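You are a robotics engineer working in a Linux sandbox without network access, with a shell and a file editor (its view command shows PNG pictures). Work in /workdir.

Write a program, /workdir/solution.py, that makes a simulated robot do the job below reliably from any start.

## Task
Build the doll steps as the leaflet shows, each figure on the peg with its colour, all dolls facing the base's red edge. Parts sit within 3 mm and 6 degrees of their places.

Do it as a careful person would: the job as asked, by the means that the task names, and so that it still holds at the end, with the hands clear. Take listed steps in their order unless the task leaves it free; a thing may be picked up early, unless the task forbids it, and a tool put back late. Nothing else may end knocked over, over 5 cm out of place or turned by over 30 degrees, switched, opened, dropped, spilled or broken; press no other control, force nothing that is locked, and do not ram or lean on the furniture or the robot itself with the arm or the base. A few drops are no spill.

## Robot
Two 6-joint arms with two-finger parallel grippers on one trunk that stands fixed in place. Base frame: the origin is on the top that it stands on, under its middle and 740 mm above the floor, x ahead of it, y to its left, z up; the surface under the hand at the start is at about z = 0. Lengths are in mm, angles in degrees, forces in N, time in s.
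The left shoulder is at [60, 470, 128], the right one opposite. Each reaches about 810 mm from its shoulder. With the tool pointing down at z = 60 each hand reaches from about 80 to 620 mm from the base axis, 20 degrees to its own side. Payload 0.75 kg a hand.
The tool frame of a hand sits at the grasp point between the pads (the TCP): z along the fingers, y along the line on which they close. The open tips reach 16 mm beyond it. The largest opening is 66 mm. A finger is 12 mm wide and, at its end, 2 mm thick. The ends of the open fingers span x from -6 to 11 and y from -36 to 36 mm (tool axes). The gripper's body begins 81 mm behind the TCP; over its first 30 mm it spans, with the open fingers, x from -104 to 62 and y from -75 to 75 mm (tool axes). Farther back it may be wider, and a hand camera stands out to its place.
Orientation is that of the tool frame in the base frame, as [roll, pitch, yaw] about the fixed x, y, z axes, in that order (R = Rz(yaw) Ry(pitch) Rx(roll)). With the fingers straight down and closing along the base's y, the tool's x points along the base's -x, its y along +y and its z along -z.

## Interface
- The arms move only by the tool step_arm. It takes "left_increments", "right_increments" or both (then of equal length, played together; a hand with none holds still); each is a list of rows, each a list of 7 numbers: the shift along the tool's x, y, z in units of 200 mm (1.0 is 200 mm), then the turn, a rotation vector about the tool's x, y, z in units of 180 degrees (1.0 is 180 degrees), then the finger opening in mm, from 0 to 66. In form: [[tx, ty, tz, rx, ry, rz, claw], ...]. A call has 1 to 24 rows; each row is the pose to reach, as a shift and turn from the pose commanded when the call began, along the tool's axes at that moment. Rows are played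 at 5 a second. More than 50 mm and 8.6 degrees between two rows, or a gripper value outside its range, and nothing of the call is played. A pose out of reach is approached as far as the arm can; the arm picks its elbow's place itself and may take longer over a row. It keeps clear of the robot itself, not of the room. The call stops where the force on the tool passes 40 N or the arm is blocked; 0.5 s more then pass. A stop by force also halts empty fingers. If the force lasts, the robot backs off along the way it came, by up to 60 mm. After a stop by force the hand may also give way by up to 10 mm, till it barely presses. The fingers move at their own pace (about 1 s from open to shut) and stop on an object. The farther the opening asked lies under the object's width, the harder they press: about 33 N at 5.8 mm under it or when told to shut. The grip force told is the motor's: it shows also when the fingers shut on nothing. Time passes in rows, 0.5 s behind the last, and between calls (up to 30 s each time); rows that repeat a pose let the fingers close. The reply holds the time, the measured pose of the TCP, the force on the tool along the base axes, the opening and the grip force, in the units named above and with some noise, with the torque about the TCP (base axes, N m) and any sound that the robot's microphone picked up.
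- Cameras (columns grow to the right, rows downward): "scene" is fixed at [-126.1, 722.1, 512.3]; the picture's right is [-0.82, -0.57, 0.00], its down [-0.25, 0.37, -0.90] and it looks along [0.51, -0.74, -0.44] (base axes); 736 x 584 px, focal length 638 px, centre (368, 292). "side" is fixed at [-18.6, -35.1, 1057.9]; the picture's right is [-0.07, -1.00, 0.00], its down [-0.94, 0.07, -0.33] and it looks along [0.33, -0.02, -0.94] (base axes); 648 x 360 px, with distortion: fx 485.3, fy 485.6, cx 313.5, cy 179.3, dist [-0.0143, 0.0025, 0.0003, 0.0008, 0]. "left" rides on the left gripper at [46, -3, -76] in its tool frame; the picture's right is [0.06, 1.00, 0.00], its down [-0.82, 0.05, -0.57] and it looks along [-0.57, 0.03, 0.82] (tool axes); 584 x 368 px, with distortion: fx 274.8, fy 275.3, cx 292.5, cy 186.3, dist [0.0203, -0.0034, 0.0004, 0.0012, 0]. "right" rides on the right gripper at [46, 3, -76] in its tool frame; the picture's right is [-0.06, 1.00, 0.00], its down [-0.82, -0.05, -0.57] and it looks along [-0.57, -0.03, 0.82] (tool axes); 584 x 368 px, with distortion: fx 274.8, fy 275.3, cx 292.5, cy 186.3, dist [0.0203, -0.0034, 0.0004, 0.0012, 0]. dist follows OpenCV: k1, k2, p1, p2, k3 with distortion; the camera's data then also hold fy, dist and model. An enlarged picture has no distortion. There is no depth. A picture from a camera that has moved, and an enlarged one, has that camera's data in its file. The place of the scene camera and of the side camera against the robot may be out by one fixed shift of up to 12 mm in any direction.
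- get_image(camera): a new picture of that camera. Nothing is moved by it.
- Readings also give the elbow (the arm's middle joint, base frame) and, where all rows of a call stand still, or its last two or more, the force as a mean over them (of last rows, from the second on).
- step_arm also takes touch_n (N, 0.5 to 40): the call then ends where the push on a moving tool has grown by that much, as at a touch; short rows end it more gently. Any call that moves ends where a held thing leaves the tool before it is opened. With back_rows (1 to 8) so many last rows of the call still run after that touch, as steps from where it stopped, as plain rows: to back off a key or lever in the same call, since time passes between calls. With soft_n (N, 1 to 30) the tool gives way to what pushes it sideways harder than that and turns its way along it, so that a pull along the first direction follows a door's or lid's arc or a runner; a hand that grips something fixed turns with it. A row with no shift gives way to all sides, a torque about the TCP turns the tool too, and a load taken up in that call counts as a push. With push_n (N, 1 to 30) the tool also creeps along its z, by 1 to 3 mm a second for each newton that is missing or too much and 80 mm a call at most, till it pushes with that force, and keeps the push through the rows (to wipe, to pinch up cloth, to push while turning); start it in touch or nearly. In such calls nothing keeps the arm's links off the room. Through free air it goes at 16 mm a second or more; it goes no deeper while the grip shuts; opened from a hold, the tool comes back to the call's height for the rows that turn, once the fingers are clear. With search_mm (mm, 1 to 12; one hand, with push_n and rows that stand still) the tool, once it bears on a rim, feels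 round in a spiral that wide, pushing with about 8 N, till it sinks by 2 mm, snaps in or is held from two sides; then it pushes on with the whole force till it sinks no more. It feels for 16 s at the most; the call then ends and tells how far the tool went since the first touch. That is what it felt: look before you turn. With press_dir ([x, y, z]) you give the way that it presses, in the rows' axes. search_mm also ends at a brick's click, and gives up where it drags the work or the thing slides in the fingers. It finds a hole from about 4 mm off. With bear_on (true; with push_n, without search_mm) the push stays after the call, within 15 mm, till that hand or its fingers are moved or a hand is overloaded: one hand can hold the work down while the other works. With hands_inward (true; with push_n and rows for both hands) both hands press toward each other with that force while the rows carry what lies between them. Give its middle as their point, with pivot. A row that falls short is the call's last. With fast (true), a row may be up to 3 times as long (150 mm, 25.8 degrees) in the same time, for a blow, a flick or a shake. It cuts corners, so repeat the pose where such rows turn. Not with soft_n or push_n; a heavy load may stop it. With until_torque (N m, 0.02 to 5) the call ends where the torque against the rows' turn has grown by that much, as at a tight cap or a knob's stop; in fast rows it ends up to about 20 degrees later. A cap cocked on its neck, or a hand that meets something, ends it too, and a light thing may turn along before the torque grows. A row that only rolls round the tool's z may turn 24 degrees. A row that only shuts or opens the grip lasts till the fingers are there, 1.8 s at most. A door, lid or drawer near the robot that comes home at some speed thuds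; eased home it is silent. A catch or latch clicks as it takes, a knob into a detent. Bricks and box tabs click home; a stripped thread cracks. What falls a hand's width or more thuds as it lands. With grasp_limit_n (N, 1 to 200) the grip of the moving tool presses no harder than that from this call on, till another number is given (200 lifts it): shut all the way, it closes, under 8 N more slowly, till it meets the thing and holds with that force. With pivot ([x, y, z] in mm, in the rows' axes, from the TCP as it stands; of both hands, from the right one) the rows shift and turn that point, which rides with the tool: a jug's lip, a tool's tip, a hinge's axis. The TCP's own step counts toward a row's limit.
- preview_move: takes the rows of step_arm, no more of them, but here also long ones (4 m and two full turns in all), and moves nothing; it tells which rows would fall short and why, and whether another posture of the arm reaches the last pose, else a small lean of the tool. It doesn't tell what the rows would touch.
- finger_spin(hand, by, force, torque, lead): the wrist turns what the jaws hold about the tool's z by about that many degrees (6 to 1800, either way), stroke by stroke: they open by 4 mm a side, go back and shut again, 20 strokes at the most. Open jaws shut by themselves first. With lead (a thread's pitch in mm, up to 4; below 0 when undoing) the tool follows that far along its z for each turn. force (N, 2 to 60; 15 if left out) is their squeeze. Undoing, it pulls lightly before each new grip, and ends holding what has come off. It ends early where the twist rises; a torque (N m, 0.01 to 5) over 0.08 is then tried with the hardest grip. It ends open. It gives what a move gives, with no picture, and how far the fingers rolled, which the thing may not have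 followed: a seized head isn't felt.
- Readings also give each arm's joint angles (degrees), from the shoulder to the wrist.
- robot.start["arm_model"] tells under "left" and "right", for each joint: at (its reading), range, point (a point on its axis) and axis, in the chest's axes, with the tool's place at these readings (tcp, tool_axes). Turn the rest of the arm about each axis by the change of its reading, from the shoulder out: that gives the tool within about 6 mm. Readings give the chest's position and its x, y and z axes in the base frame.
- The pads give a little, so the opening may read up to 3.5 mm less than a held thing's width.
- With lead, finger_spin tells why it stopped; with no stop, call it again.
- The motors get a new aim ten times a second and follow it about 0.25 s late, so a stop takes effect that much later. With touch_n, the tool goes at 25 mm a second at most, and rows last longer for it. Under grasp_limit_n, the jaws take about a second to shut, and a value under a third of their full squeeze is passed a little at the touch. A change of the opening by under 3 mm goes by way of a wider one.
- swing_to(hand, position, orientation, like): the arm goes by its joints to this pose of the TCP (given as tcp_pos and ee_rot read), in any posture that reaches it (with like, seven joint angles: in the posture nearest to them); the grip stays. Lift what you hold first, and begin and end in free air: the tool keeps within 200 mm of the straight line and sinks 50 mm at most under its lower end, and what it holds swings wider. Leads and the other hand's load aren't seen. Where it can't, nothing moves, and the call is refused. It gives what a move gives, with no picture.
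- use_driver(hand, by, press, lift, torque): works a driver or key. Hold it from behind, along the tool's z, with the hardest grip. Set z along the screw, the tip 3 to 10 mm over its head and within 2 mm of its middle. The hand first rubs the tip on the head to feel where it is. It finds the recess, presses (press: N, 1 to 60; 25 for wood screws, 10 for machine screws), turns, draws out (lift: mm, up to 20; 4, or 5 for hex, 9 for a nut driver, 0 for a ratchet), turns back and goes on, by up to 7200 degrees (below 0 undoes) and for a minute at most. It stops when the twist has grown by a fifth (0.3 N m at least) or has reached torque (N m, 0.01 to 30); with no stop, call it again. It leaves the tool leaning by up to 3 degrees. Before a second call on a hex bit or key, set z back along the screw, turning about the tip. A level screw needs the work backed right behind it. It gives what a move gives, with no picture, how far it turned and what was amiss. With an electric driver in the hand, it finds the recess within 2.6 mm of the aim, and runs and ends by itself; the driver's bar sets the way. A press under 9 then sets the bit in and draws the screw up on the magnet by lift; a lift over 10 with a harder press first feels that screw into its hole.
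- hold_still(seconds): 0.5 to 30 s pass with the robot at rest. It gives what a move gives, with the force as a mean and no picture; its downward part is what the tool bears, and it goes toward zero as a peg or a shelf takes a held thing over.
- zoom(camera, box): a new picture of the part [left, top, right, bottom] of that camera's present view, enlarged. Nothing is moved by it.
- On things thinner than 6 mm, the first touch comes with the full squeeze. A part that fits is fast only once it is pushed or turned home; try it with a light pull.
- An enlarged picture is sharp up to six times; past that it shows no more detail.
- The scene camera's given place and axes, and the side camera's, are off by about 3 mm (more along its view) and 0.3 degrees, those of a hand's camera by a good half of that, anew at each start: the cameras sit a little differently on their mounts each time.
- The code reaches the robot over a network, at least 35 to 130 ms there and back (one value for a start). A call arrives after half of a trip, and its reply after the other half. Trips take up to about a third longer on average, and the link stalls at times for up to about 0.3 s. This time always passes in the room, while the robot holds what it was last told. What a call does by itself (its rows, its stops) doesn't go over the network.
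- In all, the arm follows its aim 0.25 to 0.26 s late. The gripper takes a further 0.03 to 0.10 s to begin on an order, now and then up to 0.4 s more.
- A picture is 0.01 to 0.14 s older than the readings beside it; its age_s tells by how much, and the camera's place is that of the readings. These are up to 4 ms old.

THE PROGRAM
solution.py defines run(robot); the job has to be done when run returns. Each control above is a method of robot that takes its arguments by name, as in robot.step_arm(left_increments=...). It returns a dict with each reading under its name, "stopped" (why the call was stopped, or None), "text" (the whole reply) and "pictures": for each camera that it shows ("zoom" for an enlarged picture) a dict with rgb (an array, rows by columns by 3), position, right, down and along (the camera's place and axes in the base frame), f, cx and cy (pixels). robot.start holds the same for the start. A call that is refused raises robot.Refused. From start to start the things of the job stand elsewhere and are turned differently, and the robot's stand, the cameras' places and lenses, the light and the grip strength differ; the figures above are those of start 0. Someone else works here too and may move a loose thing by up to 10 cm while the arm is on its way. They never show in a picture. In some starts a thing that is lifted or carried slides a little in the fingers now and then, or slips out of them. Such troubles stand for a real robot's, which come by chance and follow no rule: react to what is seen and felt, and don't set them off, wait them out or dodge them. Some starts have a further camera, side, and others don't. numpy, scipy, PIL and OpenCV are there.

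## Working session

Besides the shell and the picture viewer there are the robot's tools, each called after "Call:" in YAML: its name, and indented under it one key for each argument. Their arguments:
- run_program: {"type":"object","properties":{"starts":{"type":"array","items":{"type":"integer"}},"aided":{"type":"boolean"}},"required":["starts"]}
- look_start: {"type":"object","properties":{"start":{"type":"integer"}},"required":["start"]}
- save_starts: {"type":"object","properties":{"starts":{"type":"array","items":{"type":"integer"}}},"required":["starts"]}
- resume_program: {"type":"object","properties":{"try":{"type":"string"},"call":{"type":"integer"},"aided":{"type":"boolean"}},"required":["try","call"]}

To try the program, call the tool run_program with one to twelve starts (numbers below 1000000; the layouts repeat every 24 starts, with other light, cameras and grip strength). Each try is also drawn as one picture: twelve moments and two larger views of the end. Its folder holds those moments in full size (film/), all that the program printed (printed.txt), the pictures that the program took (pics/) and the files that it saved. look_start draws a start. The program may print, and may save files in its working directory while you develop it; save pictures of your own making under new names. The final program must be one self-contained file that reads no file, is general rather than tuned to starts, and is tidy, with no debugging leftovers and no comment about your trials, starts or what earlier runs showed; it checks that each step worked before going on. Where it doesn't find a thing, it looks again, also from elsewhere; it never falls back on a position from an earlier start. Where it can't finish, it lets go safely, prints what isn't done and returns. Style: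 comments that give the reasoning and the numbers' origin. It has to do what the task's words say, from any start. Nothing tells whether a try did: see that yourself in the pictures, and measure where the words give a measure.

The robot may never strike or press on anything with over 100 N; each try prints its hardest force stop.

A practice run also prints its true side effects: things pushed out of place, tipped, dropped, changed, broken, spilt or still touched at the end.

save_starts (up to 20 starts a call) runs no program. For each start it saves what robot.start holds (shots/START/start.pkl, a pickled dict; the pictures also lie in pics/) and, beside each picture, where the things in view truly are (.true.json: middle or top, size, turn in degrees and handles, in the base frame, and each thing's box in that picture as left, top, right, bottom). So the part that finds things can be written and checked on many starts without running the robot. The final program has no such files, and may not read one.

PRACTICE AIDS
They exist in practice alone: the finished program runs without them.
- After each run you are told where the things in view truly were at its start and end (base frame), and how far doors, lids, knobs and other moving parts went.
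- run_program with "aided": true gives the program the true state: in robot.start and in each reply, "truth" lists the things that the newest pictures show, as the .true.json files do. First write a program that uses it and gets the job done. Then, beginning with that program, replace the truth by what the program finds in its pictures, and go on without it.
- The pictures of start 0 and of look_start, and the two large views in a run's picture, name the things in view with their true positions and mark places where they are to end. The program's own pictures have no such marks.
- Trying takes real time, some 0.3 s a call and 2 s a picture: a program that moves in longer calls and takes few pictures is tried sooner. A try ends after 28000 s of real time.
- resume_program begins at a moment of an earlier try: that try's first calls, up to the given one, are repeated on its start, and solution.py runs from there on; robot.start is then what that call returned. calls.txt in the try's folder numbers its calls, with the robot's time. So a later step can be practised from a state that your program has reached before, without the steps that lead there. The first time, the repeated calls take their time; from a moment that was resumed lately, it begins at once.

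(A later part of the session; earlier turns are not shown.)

View /workdir/view/a.png

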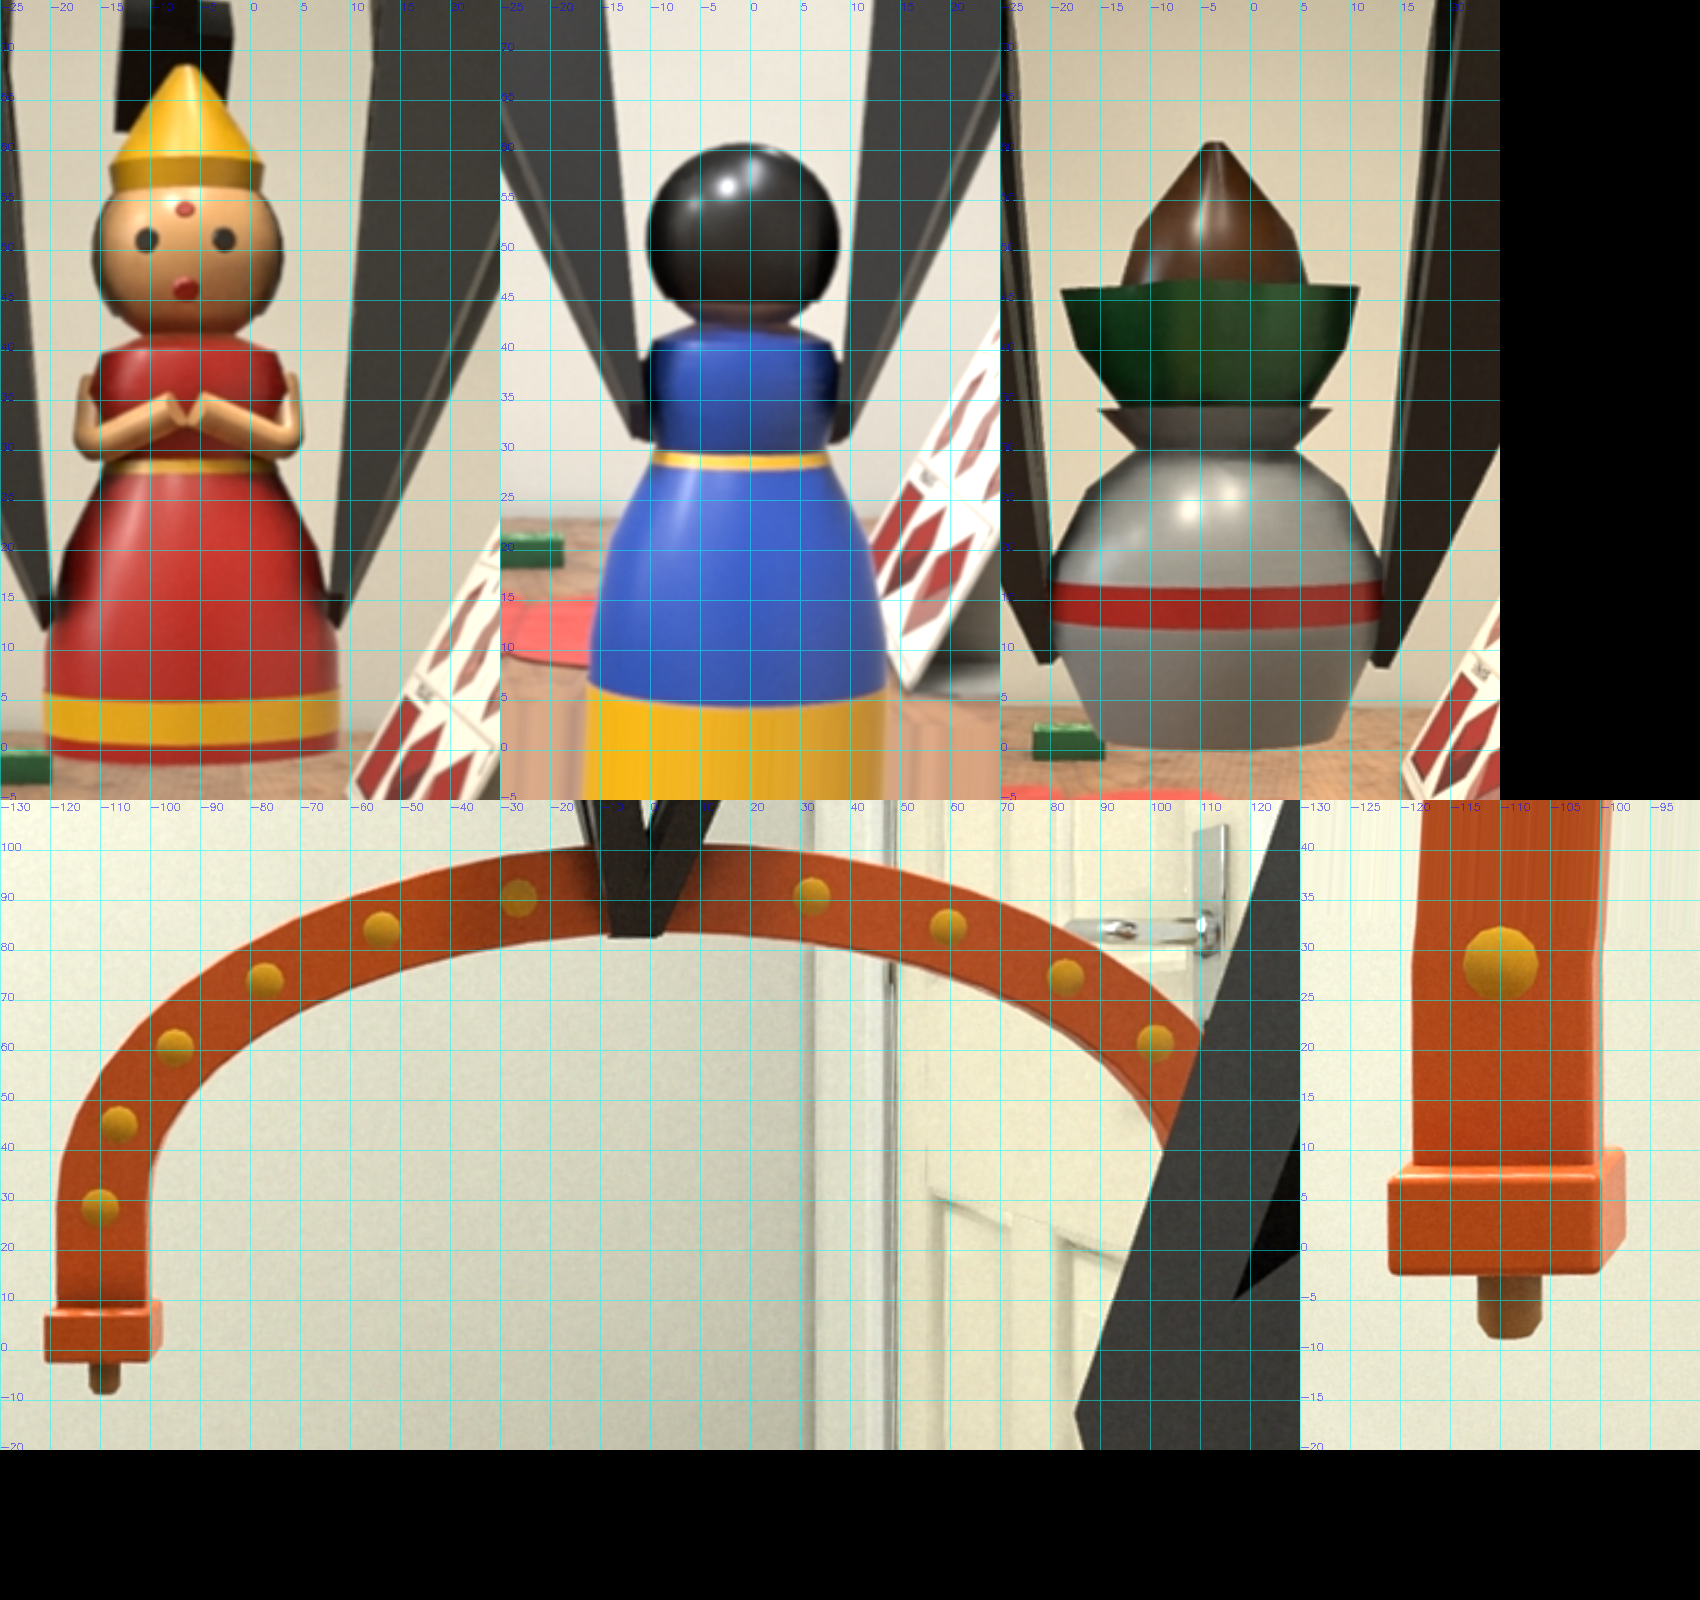

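```bash
cd /workdir; ls -la . src tools; wc -l src/*.py tools/*.py
```

```text
.:
total 44
drwxr-xr-x  9 agent agent 4096 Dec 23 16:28 .
drwxr-xr-x 22 root  root  4096 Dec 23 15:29 ..
drwxr-xr-x  2 agent agent 4096 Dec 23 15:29 pics
drwxr-xr-x 25 agent agent 4096 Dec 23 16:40 runs
drwxr-xr-x 26 agent agent 4096 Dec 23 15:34 shots
-rw-r--r--  1 agent agent 2720 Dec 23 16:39 solution.py
drwxr-xr-x  3 agent agent 4096 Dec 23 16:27 src
drwxr-xr-x  3 agent agent 4096 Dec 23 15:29 start0
drwxr-xr-x  3 agent agent 4096 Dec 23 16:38 tools
drwxr-xr-x  4 agent agent 4096 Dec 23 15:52 view

src:
total 56
drwxr-xr-x 3 agent agent  4096 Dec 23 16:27 .
drwxr-xr-x 9 agent agent  4096 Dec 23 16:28 ..
drwxr-xr-x 2 agent agent  4096 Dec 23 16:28 __pycache__
-rw-r--r-- 1 agent agent  2204 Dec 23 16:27 a_math.py
-rw-r--r-- 1 agent agent  8261 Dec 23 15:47 b_shape.py
-rw-r--r-- 1 agent agent  5525 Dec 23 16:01 c_arm.py
-rw-r--r-- 1 agent agent 10756 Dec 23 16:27 d_sight.py
-rw-r--r-- 1 agent agent  2394 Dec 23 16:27 e_parts.py
-rw-r--r-- 1 agent agent  3758 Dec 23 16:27 f_eyes.py

tools:
total 84
drwxr-xr-x 3 agent agent 4096 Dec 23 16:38 .
drwxr-xr-x 9 agent agent 4096 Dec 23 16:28 ..
drwxr-xr-x 2 agent agent 4096 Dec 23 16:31 __pycache__
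-rw-r--r-- 1 agent agent 2745 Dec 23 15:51 ba.py
-rw-r--r-- 1 agent agent 1392 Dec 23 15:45 bp.py
-rw-r--r-- 1 agent agent 1534 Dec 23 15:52 cal.py
-rw-r--r-- 1 agent agent 1296 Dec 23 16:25 cal2.py
-rw-r--r-- 1 agent agent 1580 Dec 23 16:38 cover.py
-rw-r--r-- 1 agent agent  285 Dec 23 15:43 ex.py
-rw-r--r-- 1 agent agent 1723 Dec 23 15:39 kin.py
-rw-r--r-- 1 agent agent  648 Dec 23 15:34 mont.py
-rw-r--r-- 1 agent agent  840 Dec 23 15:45 ortho.py
-rw-r--r-- 1 agent agent 3117 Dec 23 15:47 pmodel.py
-rw-r--r-- 1 agent agent  590 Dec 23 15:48 t1.py
-rw-r--r-- 1 agent agent  889 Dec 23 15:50 t2.py
-rw-r--r-- 1 agent agent  356 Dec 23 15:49 t3.py
-rw-r--r-- 1 agent agent  450 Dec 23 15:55 t4.py
-rw-r--r-- 1 agent agent  674 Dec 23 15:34 truths.py
-rw-r--r-- 1 agent agent  822 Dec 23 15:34 truths2.py
-rw-r--r-- 1 agent agent 1907 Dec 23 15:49 util.py
-rw-r--r-- 1 agent agent 3538 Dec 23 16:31 xp.py
   90 src/a_math.py
  157 src/b_shape.py
  110 src/c_arm.py
  215 src/d_sight.py
   51 src/e_parts.py
   73 src/f_eyes.py
   43 tools/ba.py
   15 tools/bp.py
   25 tools/cal.py
   21 tools/cal2.py
   27 tools/cover.py
    7 tools/ex.py
   29 tools/kin.py
   15 tools/mont.py
   12 tools/ortho.py
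   50 tools/pmodel.py
   11 tools/t1.py
   13 tools/t2.py
   10 tools/t3.py
   10 tools/t4.py
   10 tools/truths.py
   18 tools/truths2.py
   31 tools/util.py
   65 tools/xp.py
 1108 total
```

```bash
cd /workdir; cat src/a_math.py src/b_shape.py src/c_arm.py
```

```text
import cv2
import numpy as np
from scipy.linalg import block_diag
from scipy.ndimage import gaussian_filter1d
from scipy.spatial.transform import Rotation

cv2.setNumThreads(1)

# --------------------------------------------------------------------------------------
# Poses: 4 x 4 matrices, lengths in mm, angles in radians (DEG converts).
# --------------------------------------------------------------------------------------
DEG = np.pi / 180


def rot_x(a):
    c, s = np.cos(a), np.sin(a)
    return np.array([[1.0, 0, 0], [0, c, -s], [0, s, c]])


def rot_y(a):
    c, s = np.cos(a), np.sin(a)
    return np.array([[c, 0, s], [0, 1.0, 0], [-s, 0, c]])


def rot_z(a):
    c, s = np.cos(a), np.sin(a)
    return np.array([[c, -s, 0], [s, c, 0], [0, 0, 1.0]])


def pose(R=None, p=(0, 0, 0)):
    T = np.eye(4)
    if R is not None:
        T[:3, :3] = R
    T[:3, 3] = p
    return T


def shift(x=0.0, y=0.0, z=0.0):
    return pose(None, (x, y, z))


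def flat(x, y, z, yaw):
    """The pose of something that stands level."""
    return pose(rot_z(yaw), (x, y, z))


def inv(T):
    return pose(T[:3, :3].T, -T[:3, :3].T @ T[:3, 3])


def apply(T, points):
    return np.asarray(points, float) @ T[:3, :3].T + T[:3, 3]


def small(x):
    """Six numbers (shift, rotation vector) as a pose."""
    return pose(cv2.Rodrigues(np.array(x[3:6], float))[0], x[:3])


def six(T):
    """The inverse of small()."""
    return np.r_[T[:3, 3], Rotation.from_matrix(T[:3, :3]).as_rotvec()]


def between(A, B, share):
    """The pose at that share of the straight way from A to B."""
    return A @ small(six(inv(A) @ B) * share)


def gap(A, B):
    """How far two poses lie apart, as (mm, degrees)."""
    x = six(inv(A) @ B)
    return np.linalg.norm(x[:3]), np.linalg.norm(x[3:]) / DEG


def yaw_of(T):
    return np.arctan2(T[1, 0] - T[0, 1], T[0, 0] + T[1, 1])


def wrap(a):
    return (a + np.pi) % (2 * np.pi) - np.pi


def unit(v):
    return v / (np.linalg.norm(v, axis=-1, keepdims=True) + 1e-12)


def spread(mm, degrees):
    """Six standard deviations, for shifts along and turns about x, y and z."""
    return np.r_[np.broadcast_to(mm, 3), np.broadcast_to(degrees, 3) * DEG].astype(float)
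from a_math import *

# --------------------------------------------------------------------------------------
# Shapes: unions of boxes and upright cone sections. One model serves to predict the edges
# that a camera sees, to tell what hides what, and to keep the hands clear.
# --------------------------------------------------------------------------------------
(NOTHING, WOOD, PALE, FELT, RED, GREEN, YELLOW, ORANGE, WHITE, PINK, BLUE, PURPLE, BLACK, GREY,
 SKIN, HOLE) = range(16)


class Shape:
    def __init__(self):
        self.boxes, self.cones = [], []

    def box(self, paint, xs, ys, zs, frame=np.eye(4)):
        ends = np.array([xs, ys, zs], float)
        self.boxes.append((paint, frame @ shift(*ends.mean(1)), abs(ends[:, 1] - ends[:, 0]) / 2))
        return self

    def lathe(self, x, y, profile):
        """A turned solid. Each (z, radius, paint) begins a section that ends at the next."""
        for (z0, r0, paint), (z1, r1, _) in zip(profile, profile[1:]):
            if z1 > z0:
                self.cones.append((paint, x, y, z0, z1, r0, r1))
        return self

    def disc(self, paint, x, y, z0, z1, radius):
        return self.lathe(x, y, [(z0, radius, paint), (z1, radius, paint)])

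    def done(self):
        """Tabulates the solids, and points 1 mm apart along all their edges."""
        self.paint = np.array([b[0] for b in self.boxes] + [c[0] for c in self.cones], int)
        self.R = np.array([b[1][:3, :3] for b in self.boxes]).reshape(-1, 3, 3)
        self.middle = np.array([b[1][:3, 3] for b in self.boxes]).reshape(-1, 3)
        self.half = np.array([b[2] for b in self.boxes]).reshape(-1, 3)
        self.cone = np.array([c[1:] for c in self.cones], float).reshape(-1, 6).T
        points, along = [], []
        for _, T, half in self.boxes:
            for axis in range(3):
                n = int(2 * half[axis] + 0.63)
                for a, b in ((1, 1), (1, -1), (-1, 1), (-1, -1)):
                    p = np.tile(np.roll([0, a, b], axis) * half, (n, 1))
                    p[:, axis] = ((np.arange(n) + 0.5) / n * 2 - 1) * half[axis]
                    points.append(apply(T, p))
                    along.append(np.tile(T[:3, axis], (n, 1)))
        rims = {(x, y, z, r) for _, x, y, z0, z1, r0, r1 in self.cones for z, r in ((z0, r0), (z1, r1))}
        for x, y, z, r in sorted(rims):
            a = np.linspace(0, 2 * np.pi, int(6.3 * r + 0.63), endpoint=False)
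            points.append(np.c_[x + r * np.cos(a), y + r * np.sin(a), np.full(len(a), z)])
            along.append(np.c_[-np.sin(a), np.cos(a), 0 * a])
        self.points, self.along = np.vstack(points), np.vstack(along)
        self.lo, self.hi = self.points.min(0), self.points.max(0)
        self.centre, self.radius = (self.lo + self.hi) / 2, np.linalg.norm(self.hi - self.lo) / 2
        return self

    def edges(self, eye):
        """Edge points and their directions, with the cones' outlines as seen from the eye."""
        x, y, z0, z1, r0, r1 = self.cone
        points, along = [self.points], [self.along]
        slope = (r1 - r0) / (z1 - z0)
        cosine = (r0 + slope * (eye[2] - z0)) / (np.hypot(eye[0] - x, eye[1] - y) + 1e-9)
        length = np.hypot(z1 - z0, r1 - r0)
        for i in np.flatnonzero((abs(cosine) < 1) & (length > 0.9)):
            n = int(length[i] + 0.63)
            t = (np.arange(n)[:, None] + 0.5) / n
            for sign in (1, -1):
                a = np.arctan2(eye[1] - y[i], eye[0] - x[i]) + sign * np.arccos(cosine[i])
                p = np.array([x[i] + r0[i] * np.cos(a), y[i] + r0[i] * np.sin(a), z0[i]])
                q = np.array([x[i] + r1[i] * np.cos(a), y[i] + r1[i] * np.sin(a), z1[i]])
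                points.append(p + t * (q - p))
                along.append(np.tile((q - p) / length[i], (n, 1)))
        return np.vstack(points), np.vstack(along)

    def cast(self, eye, rays):
        """Where rays from the eye first hit: distance (inf if not), paint, surface normal."""
        hits, rows = [], np.arange(len(rays))
        with np.errstate(divide="ignore", invalid="ignore"):
            if self.boxes:
                o = np.einsum("mji,mj->im", self.R, eye - self.middle)
                d = [rays @ self.R[:, :, k].T + 1e-12 for k in range(3)]
                enter = [(-np.sign(d[k]) * self.half[:, k] - o[k]) / d[k] for k in range(3)]
                leave = [enter[k] + 2 * self.half[:, k] / abs(d[k]) for k in range(3)]
                t = np.maximum(np.maximum(enter[0], enter[1]), enter[2])
                hits.append(np.where((t > 0) & (t <= np.minimum(np.minimum(leave[0], leave[1]), leave[2])),
                                     t, np.inf))
            if self.cones:
                x, y, z0, z1, r0, r1 = self.cone
                slope = (r1 - r0) / (z1 - z0)
                ox, oy, radius = eye[0] - x, eye[1] - y, r0 + slope * (eye[2] - z0)
                dx, dy, dz = rays[:, :1], rays[:, 1:2], rays[:, 2:] + 1e-12
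                a = dx * dx + dy * dy - (slope * dz) ** 2
                b = ox * dx + oy * dy - radius * slope * dz
                wall = (-b - np.sqrt(b * b - a * (ox * ox + oy * oy - radius * radius))) / a
                z = eye[2] + wall * dz
                wall = np.where((z >= z0) & (z <= z1) & (wall > 0), wall, np.inf)
                lid = (np.where(dz < 0, z1, z0) - eye[2]) / dz
                inside = (ox + lid * dx) ** 2 + (oy + lid * dy) ** 2 <= np.where(dz < 0, r1, r0) ** 2
                lid = np.where(inside & (lid > 0), lid, np.inf)
                hits.append(np.minimum(wall, lid))
        hits = np.hstack(hits)
        first = hits.argmin(1)
        t = hits[rows, first]
        normal = np.zeros((len(rays), 3))
        i = np.flatnonzero(np.isfinite(t) & (first < len(self.boxes)))
        if len(i):
            normal[i] = self.R[first[i], :, np.argmax([e[i, first[i]] for e in enter], 0)]
        i = np.flatnonzero(np.isfinite(t) & (first >= len(self.boxes)))
        if len(i):
            c = first[i] - len(self.boxes)
            out = unit(eye[:2] + t[i, None] * rays[i, :2] - np.c_[x[c], y[c]])
            normal[i] = np.where((lid[i, c] < wall[i, c])[:, None], [0, 0, 1.0], unit(np.c_[out, -slope[c]]))
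        normal *= -np.sign(np.sum(normal * rays, 1, keepdims=True))
        return t, np.where(np.isfinite(t), self.paint[first], NOTHING), normal

    def distance(self, points):
        """The distance of each point from the shape, below zero inside it."""
        parts = []
        if self.boxes:
            offset = np.einsum("mji,mj->im", self.R, self.middle)
            d = [abs(points @ self.R[:, :, k].T - offset[k]) - self.half[:, k] for k in range(3)]
            parts.append(np.sqrt(sum(np.maximum(e, 0) ** 2 for e in d))
                         + np.minimum(np.maximum(np.maximum(d[0], d[1]), d[2]), 0))
        if self.cones:
            x, y, z0, z1, r0, r1 = self.cone
            z = points[:, 2:]
            radius = r0 + (r1 - r0) * np.clip((z - z0) / (z1 - z0), 0, 1)
            dr = np.hypot(points[:, :1] - x, points[:, 1:2] - y) - radius
            dz = np.maximum(z0 - z, z - z1)
            parts.append(np.hypot(np.maximum(dr, 0), np.maximum(dz, 0)) + np.minimum(np.maximum(dr, dz), 0))
        return np.hstack(parts).min(1)


class Body:
    """A shape at a pose in the base frame."""

    def __init__(self, name, shape, T):
        self.name, self.shape, self.T = name, shape, T

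    def at(self, T):
        return Body(self.name, self.shape, T)


def cast(bodies, eye, rays):
    """Shape.cast over many bodies, with unit rays in the base frame."""
    t, paint, normal = np.full(len(rays), np.inf), np.zeros(len(rays), int), np.zeros((len(rays), 3))
    for body in bodies:
        R = body.T[:3, :3]
        o, d = R.T @ (eye - body.T[:3, 3]), rays @ R + 1e-12
        a, b = (body.shape.lo - 0.5 - o) / d, (body.shape.hi + 0.5 - o) / d
        enter, leave = np.minimum(a, b).max(1), np.maximum(a, b).min(1)
        i = np.flatnonzero((enter < leave) & (leave > 0) & (enter < t))
        if len(i):
            ti, pi, ni = body.shape.cast(o, d[i])
            nearer = ti < t[i]
            i = i[nearer]
            t[i], paint[i], normal[i] = ti[nearer], pi[nearer], ni[nearer] @ R.T
    return t, paint, normal
from b_shape import *

# --------------------------------------------------------------------------------------
# The arms. Link lengths and joint ranges are those of robot.start["arm_model"]; the
# ranges are drawn in by a few degrees, so that the soft joints never lean on a stop.
# --------------------------------------------------------------------------------------
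UPPER, BEND, FORE, HAND = np.hypot(300, 59.55), np.arctan2(59.55, 300), 300.0, 199.7
LOWEST = np.array([-170, -100, 22, -170, 12, -170]) * DEG
HIGHEST = np.array([170, 67, 165, 170, 123, 170]) * DEG
OPEN = 66.0
# What may be wrong between the readings and the camera: six joint zeros, the camera's
# seat, the joints' give under their load (per N m), and the seat of the whole arm.
ARM_SPREAD = np.r_[np.full(6, 3 * DEG), spread(1.5, 0.2), np.array([0, 0.3, 0.5, 1, 1, 1]) * DEG,
                   spread(1.5, 0.2)]


class Trouble(Exception):
    """A step did not go as planned; the caller looks again and tries anew."""


def read_pose(reply, name):
    turn = Rotation.from_euler("xyz", reply[name + "_ee_rot"], degrees=True)
    return pose(turn.as_matrix(), reply[name + "_tcp_pos"])


class Arm:
    """One arm. q holds the joints as read and aim the joints as last commanded."""

    def __init__(self, robot, name):
        self.robot, self.name = robot, name
        self.shoulder = np.array([60, 470.0 if name == "left" else -470.0, 128])
        self.errors = np.zeros(len(ARM_SPREAD))
        self.grip = OPEN
        self.take(robot.start)
        self.aim = self.q

    def take(self, reply):
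        self.reading = read_pose(reply, self.name)
        self.q = self.joints(self.reading)
        self.width = reply[self.name + "_grip_width"]
        self.force = np.array(reply[self.name + "_contact_force"])
        return reply

    def links(self, q):
        """The frames of the upper arm at the shoulder, the forearm at the elbow, and the tool."""
        waist = rot_z(q[0])
        upper = pose(waist @ rot_y(q[1] + BEND), self.shoulder)
        fore = pose(waist @ rot_y(q[1] + q[2]), self.shoulder + UPPER * upper[:3, 2])
        R = fore[:3, :3] @ rot_z(q[3]) @ rot_y(q[4]) @ rot_z(q[5])
        return upper, fore, pose(R, fore[:3, 3] + FORE * fore[:3, 2] + HAND * R[:, 2])

    def joints(self, T):
        """The joints that read as this pose, elbow up; out of reach, the arm is stretched."""
        w = T[:3, 3] - HAND * T[:3, 2] - self.shoulder
        bend = np.arccos(np.clip((w @ w - UPPER ** 2 - FORE ** 2) / (2 * UPPER * FORE), -1, 1))
        lean = np.arctan2(np.hypot(w[0], w[1]), w[2]) - np.arctan2(FORE * np.sin(bend), UPPER + FORE * np.cos(bend))
        waist = np.arctan2(w[1], w[0])
        M = (rot_z(waist) @ rot_y(lean + bend)).T @ T[:3, :3]
        return np.array([waist, lean - BEND, bend + BEND, np.arctan2(M[1, 2], M[0, 2]),
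                         np.arccos(np.clip(M[2, 2], -1, 1)), np.arctan2(M[2, 1], -M[2, 0])])

    def load(self, q):
        """The weight's torque on each joint in N m, for links of 0.8, 0.7 and 0.9 kg."""
        upper, fore, tool = self.links(q)
        elbow, wrist = fore[:3, 3], tool[:3, 3] - HAND * tool[:3, 2]
        hand = 0.9 * (tool[:3, :3] @ [-8, 0, 75.0])
        at_elbow = hand + 1.25 * (wrist - elbow)
        at_shoulder = at_elbow + 2.0 * (elbow - self.shoulder)
        pitch = fore[:3, :3] @ rot_z(q[3])[:, 1]
        pairs = ((upper[:, 1], at_shoulder), (fore[:, 1], at_elbow), (fore[:, 2], hand), (pitch, hand),
                 (tool[:, 2], hand))
        return 9.81e-3 * np.array([0] + [axis[1] * m[0] - axis[0] * m[1] for axis, m in pairs])

    def true(self, q, errors=None):
        """Where the fingers truly are at these readings, as far as the pictures have told."""
        e = self.errors if errors is None else errors
        seat = shift(*self.shoulder) @ small(e[18:24]) @ shift(*-self.shoulder)
        return seat @ self.links(q + e[:6] + e[12:18] * self.load(q))[2]

    @property
    def tool(self):
        return self.true(self.q)

    def solve(self, T):
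        """The readings that put the fingers truly at T, or None outside the joints' ranges."""
        e = self.errors
        real = self.joints(shift(*self.shoulder) @ inv(small(e[18:24])) @ shift(*-self.shoulder) @ T)
        q = real - e[:6] - e[12:18] * self.load(real - e[:6])
        return q if np.all((q > LOWEST) & (q < HIGHEST)) and real[2] > BEND + 5 * DEG else None

    def play(self, aims, grip=None, **options):
        """Sends joint aims as rows of poses; gives the reason if the robot stopped short."""
        self.grip = self.grip if grip is None else float(np.clip(grip, 0, OPEN))
        for first in range(0, len(aims), 24):
            origin, part = inv(self.links(self.aim)[2]), aims[first:first + 24]
            rows = [[*(six(origin @ self.links(q)[2]) / np.repeat([200, np.pi], 3)).tolist(), self.grip]
                    for q in part]
            reply = self.take(self.robot.step_arm(**{self.name + "_increments": rows}, **options))
            self.aim = part[-1]
            if reply["stopped"]:
                self.aim = self.q
                return reply["stopped"]
        return None

    def sync(self):
        """Rows are relative to the last command, so that has to be known: this sets it anew."""
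        T = self.links(self.aim)[2]
        self.take(self.robot.swing_to(
            hand=self.name, position=T[:3, 3].tolist(),
            orientation=Rotation.from_matrix(T[:3, :3]).as_euler("xyz", degrees=True).tolist()))
```

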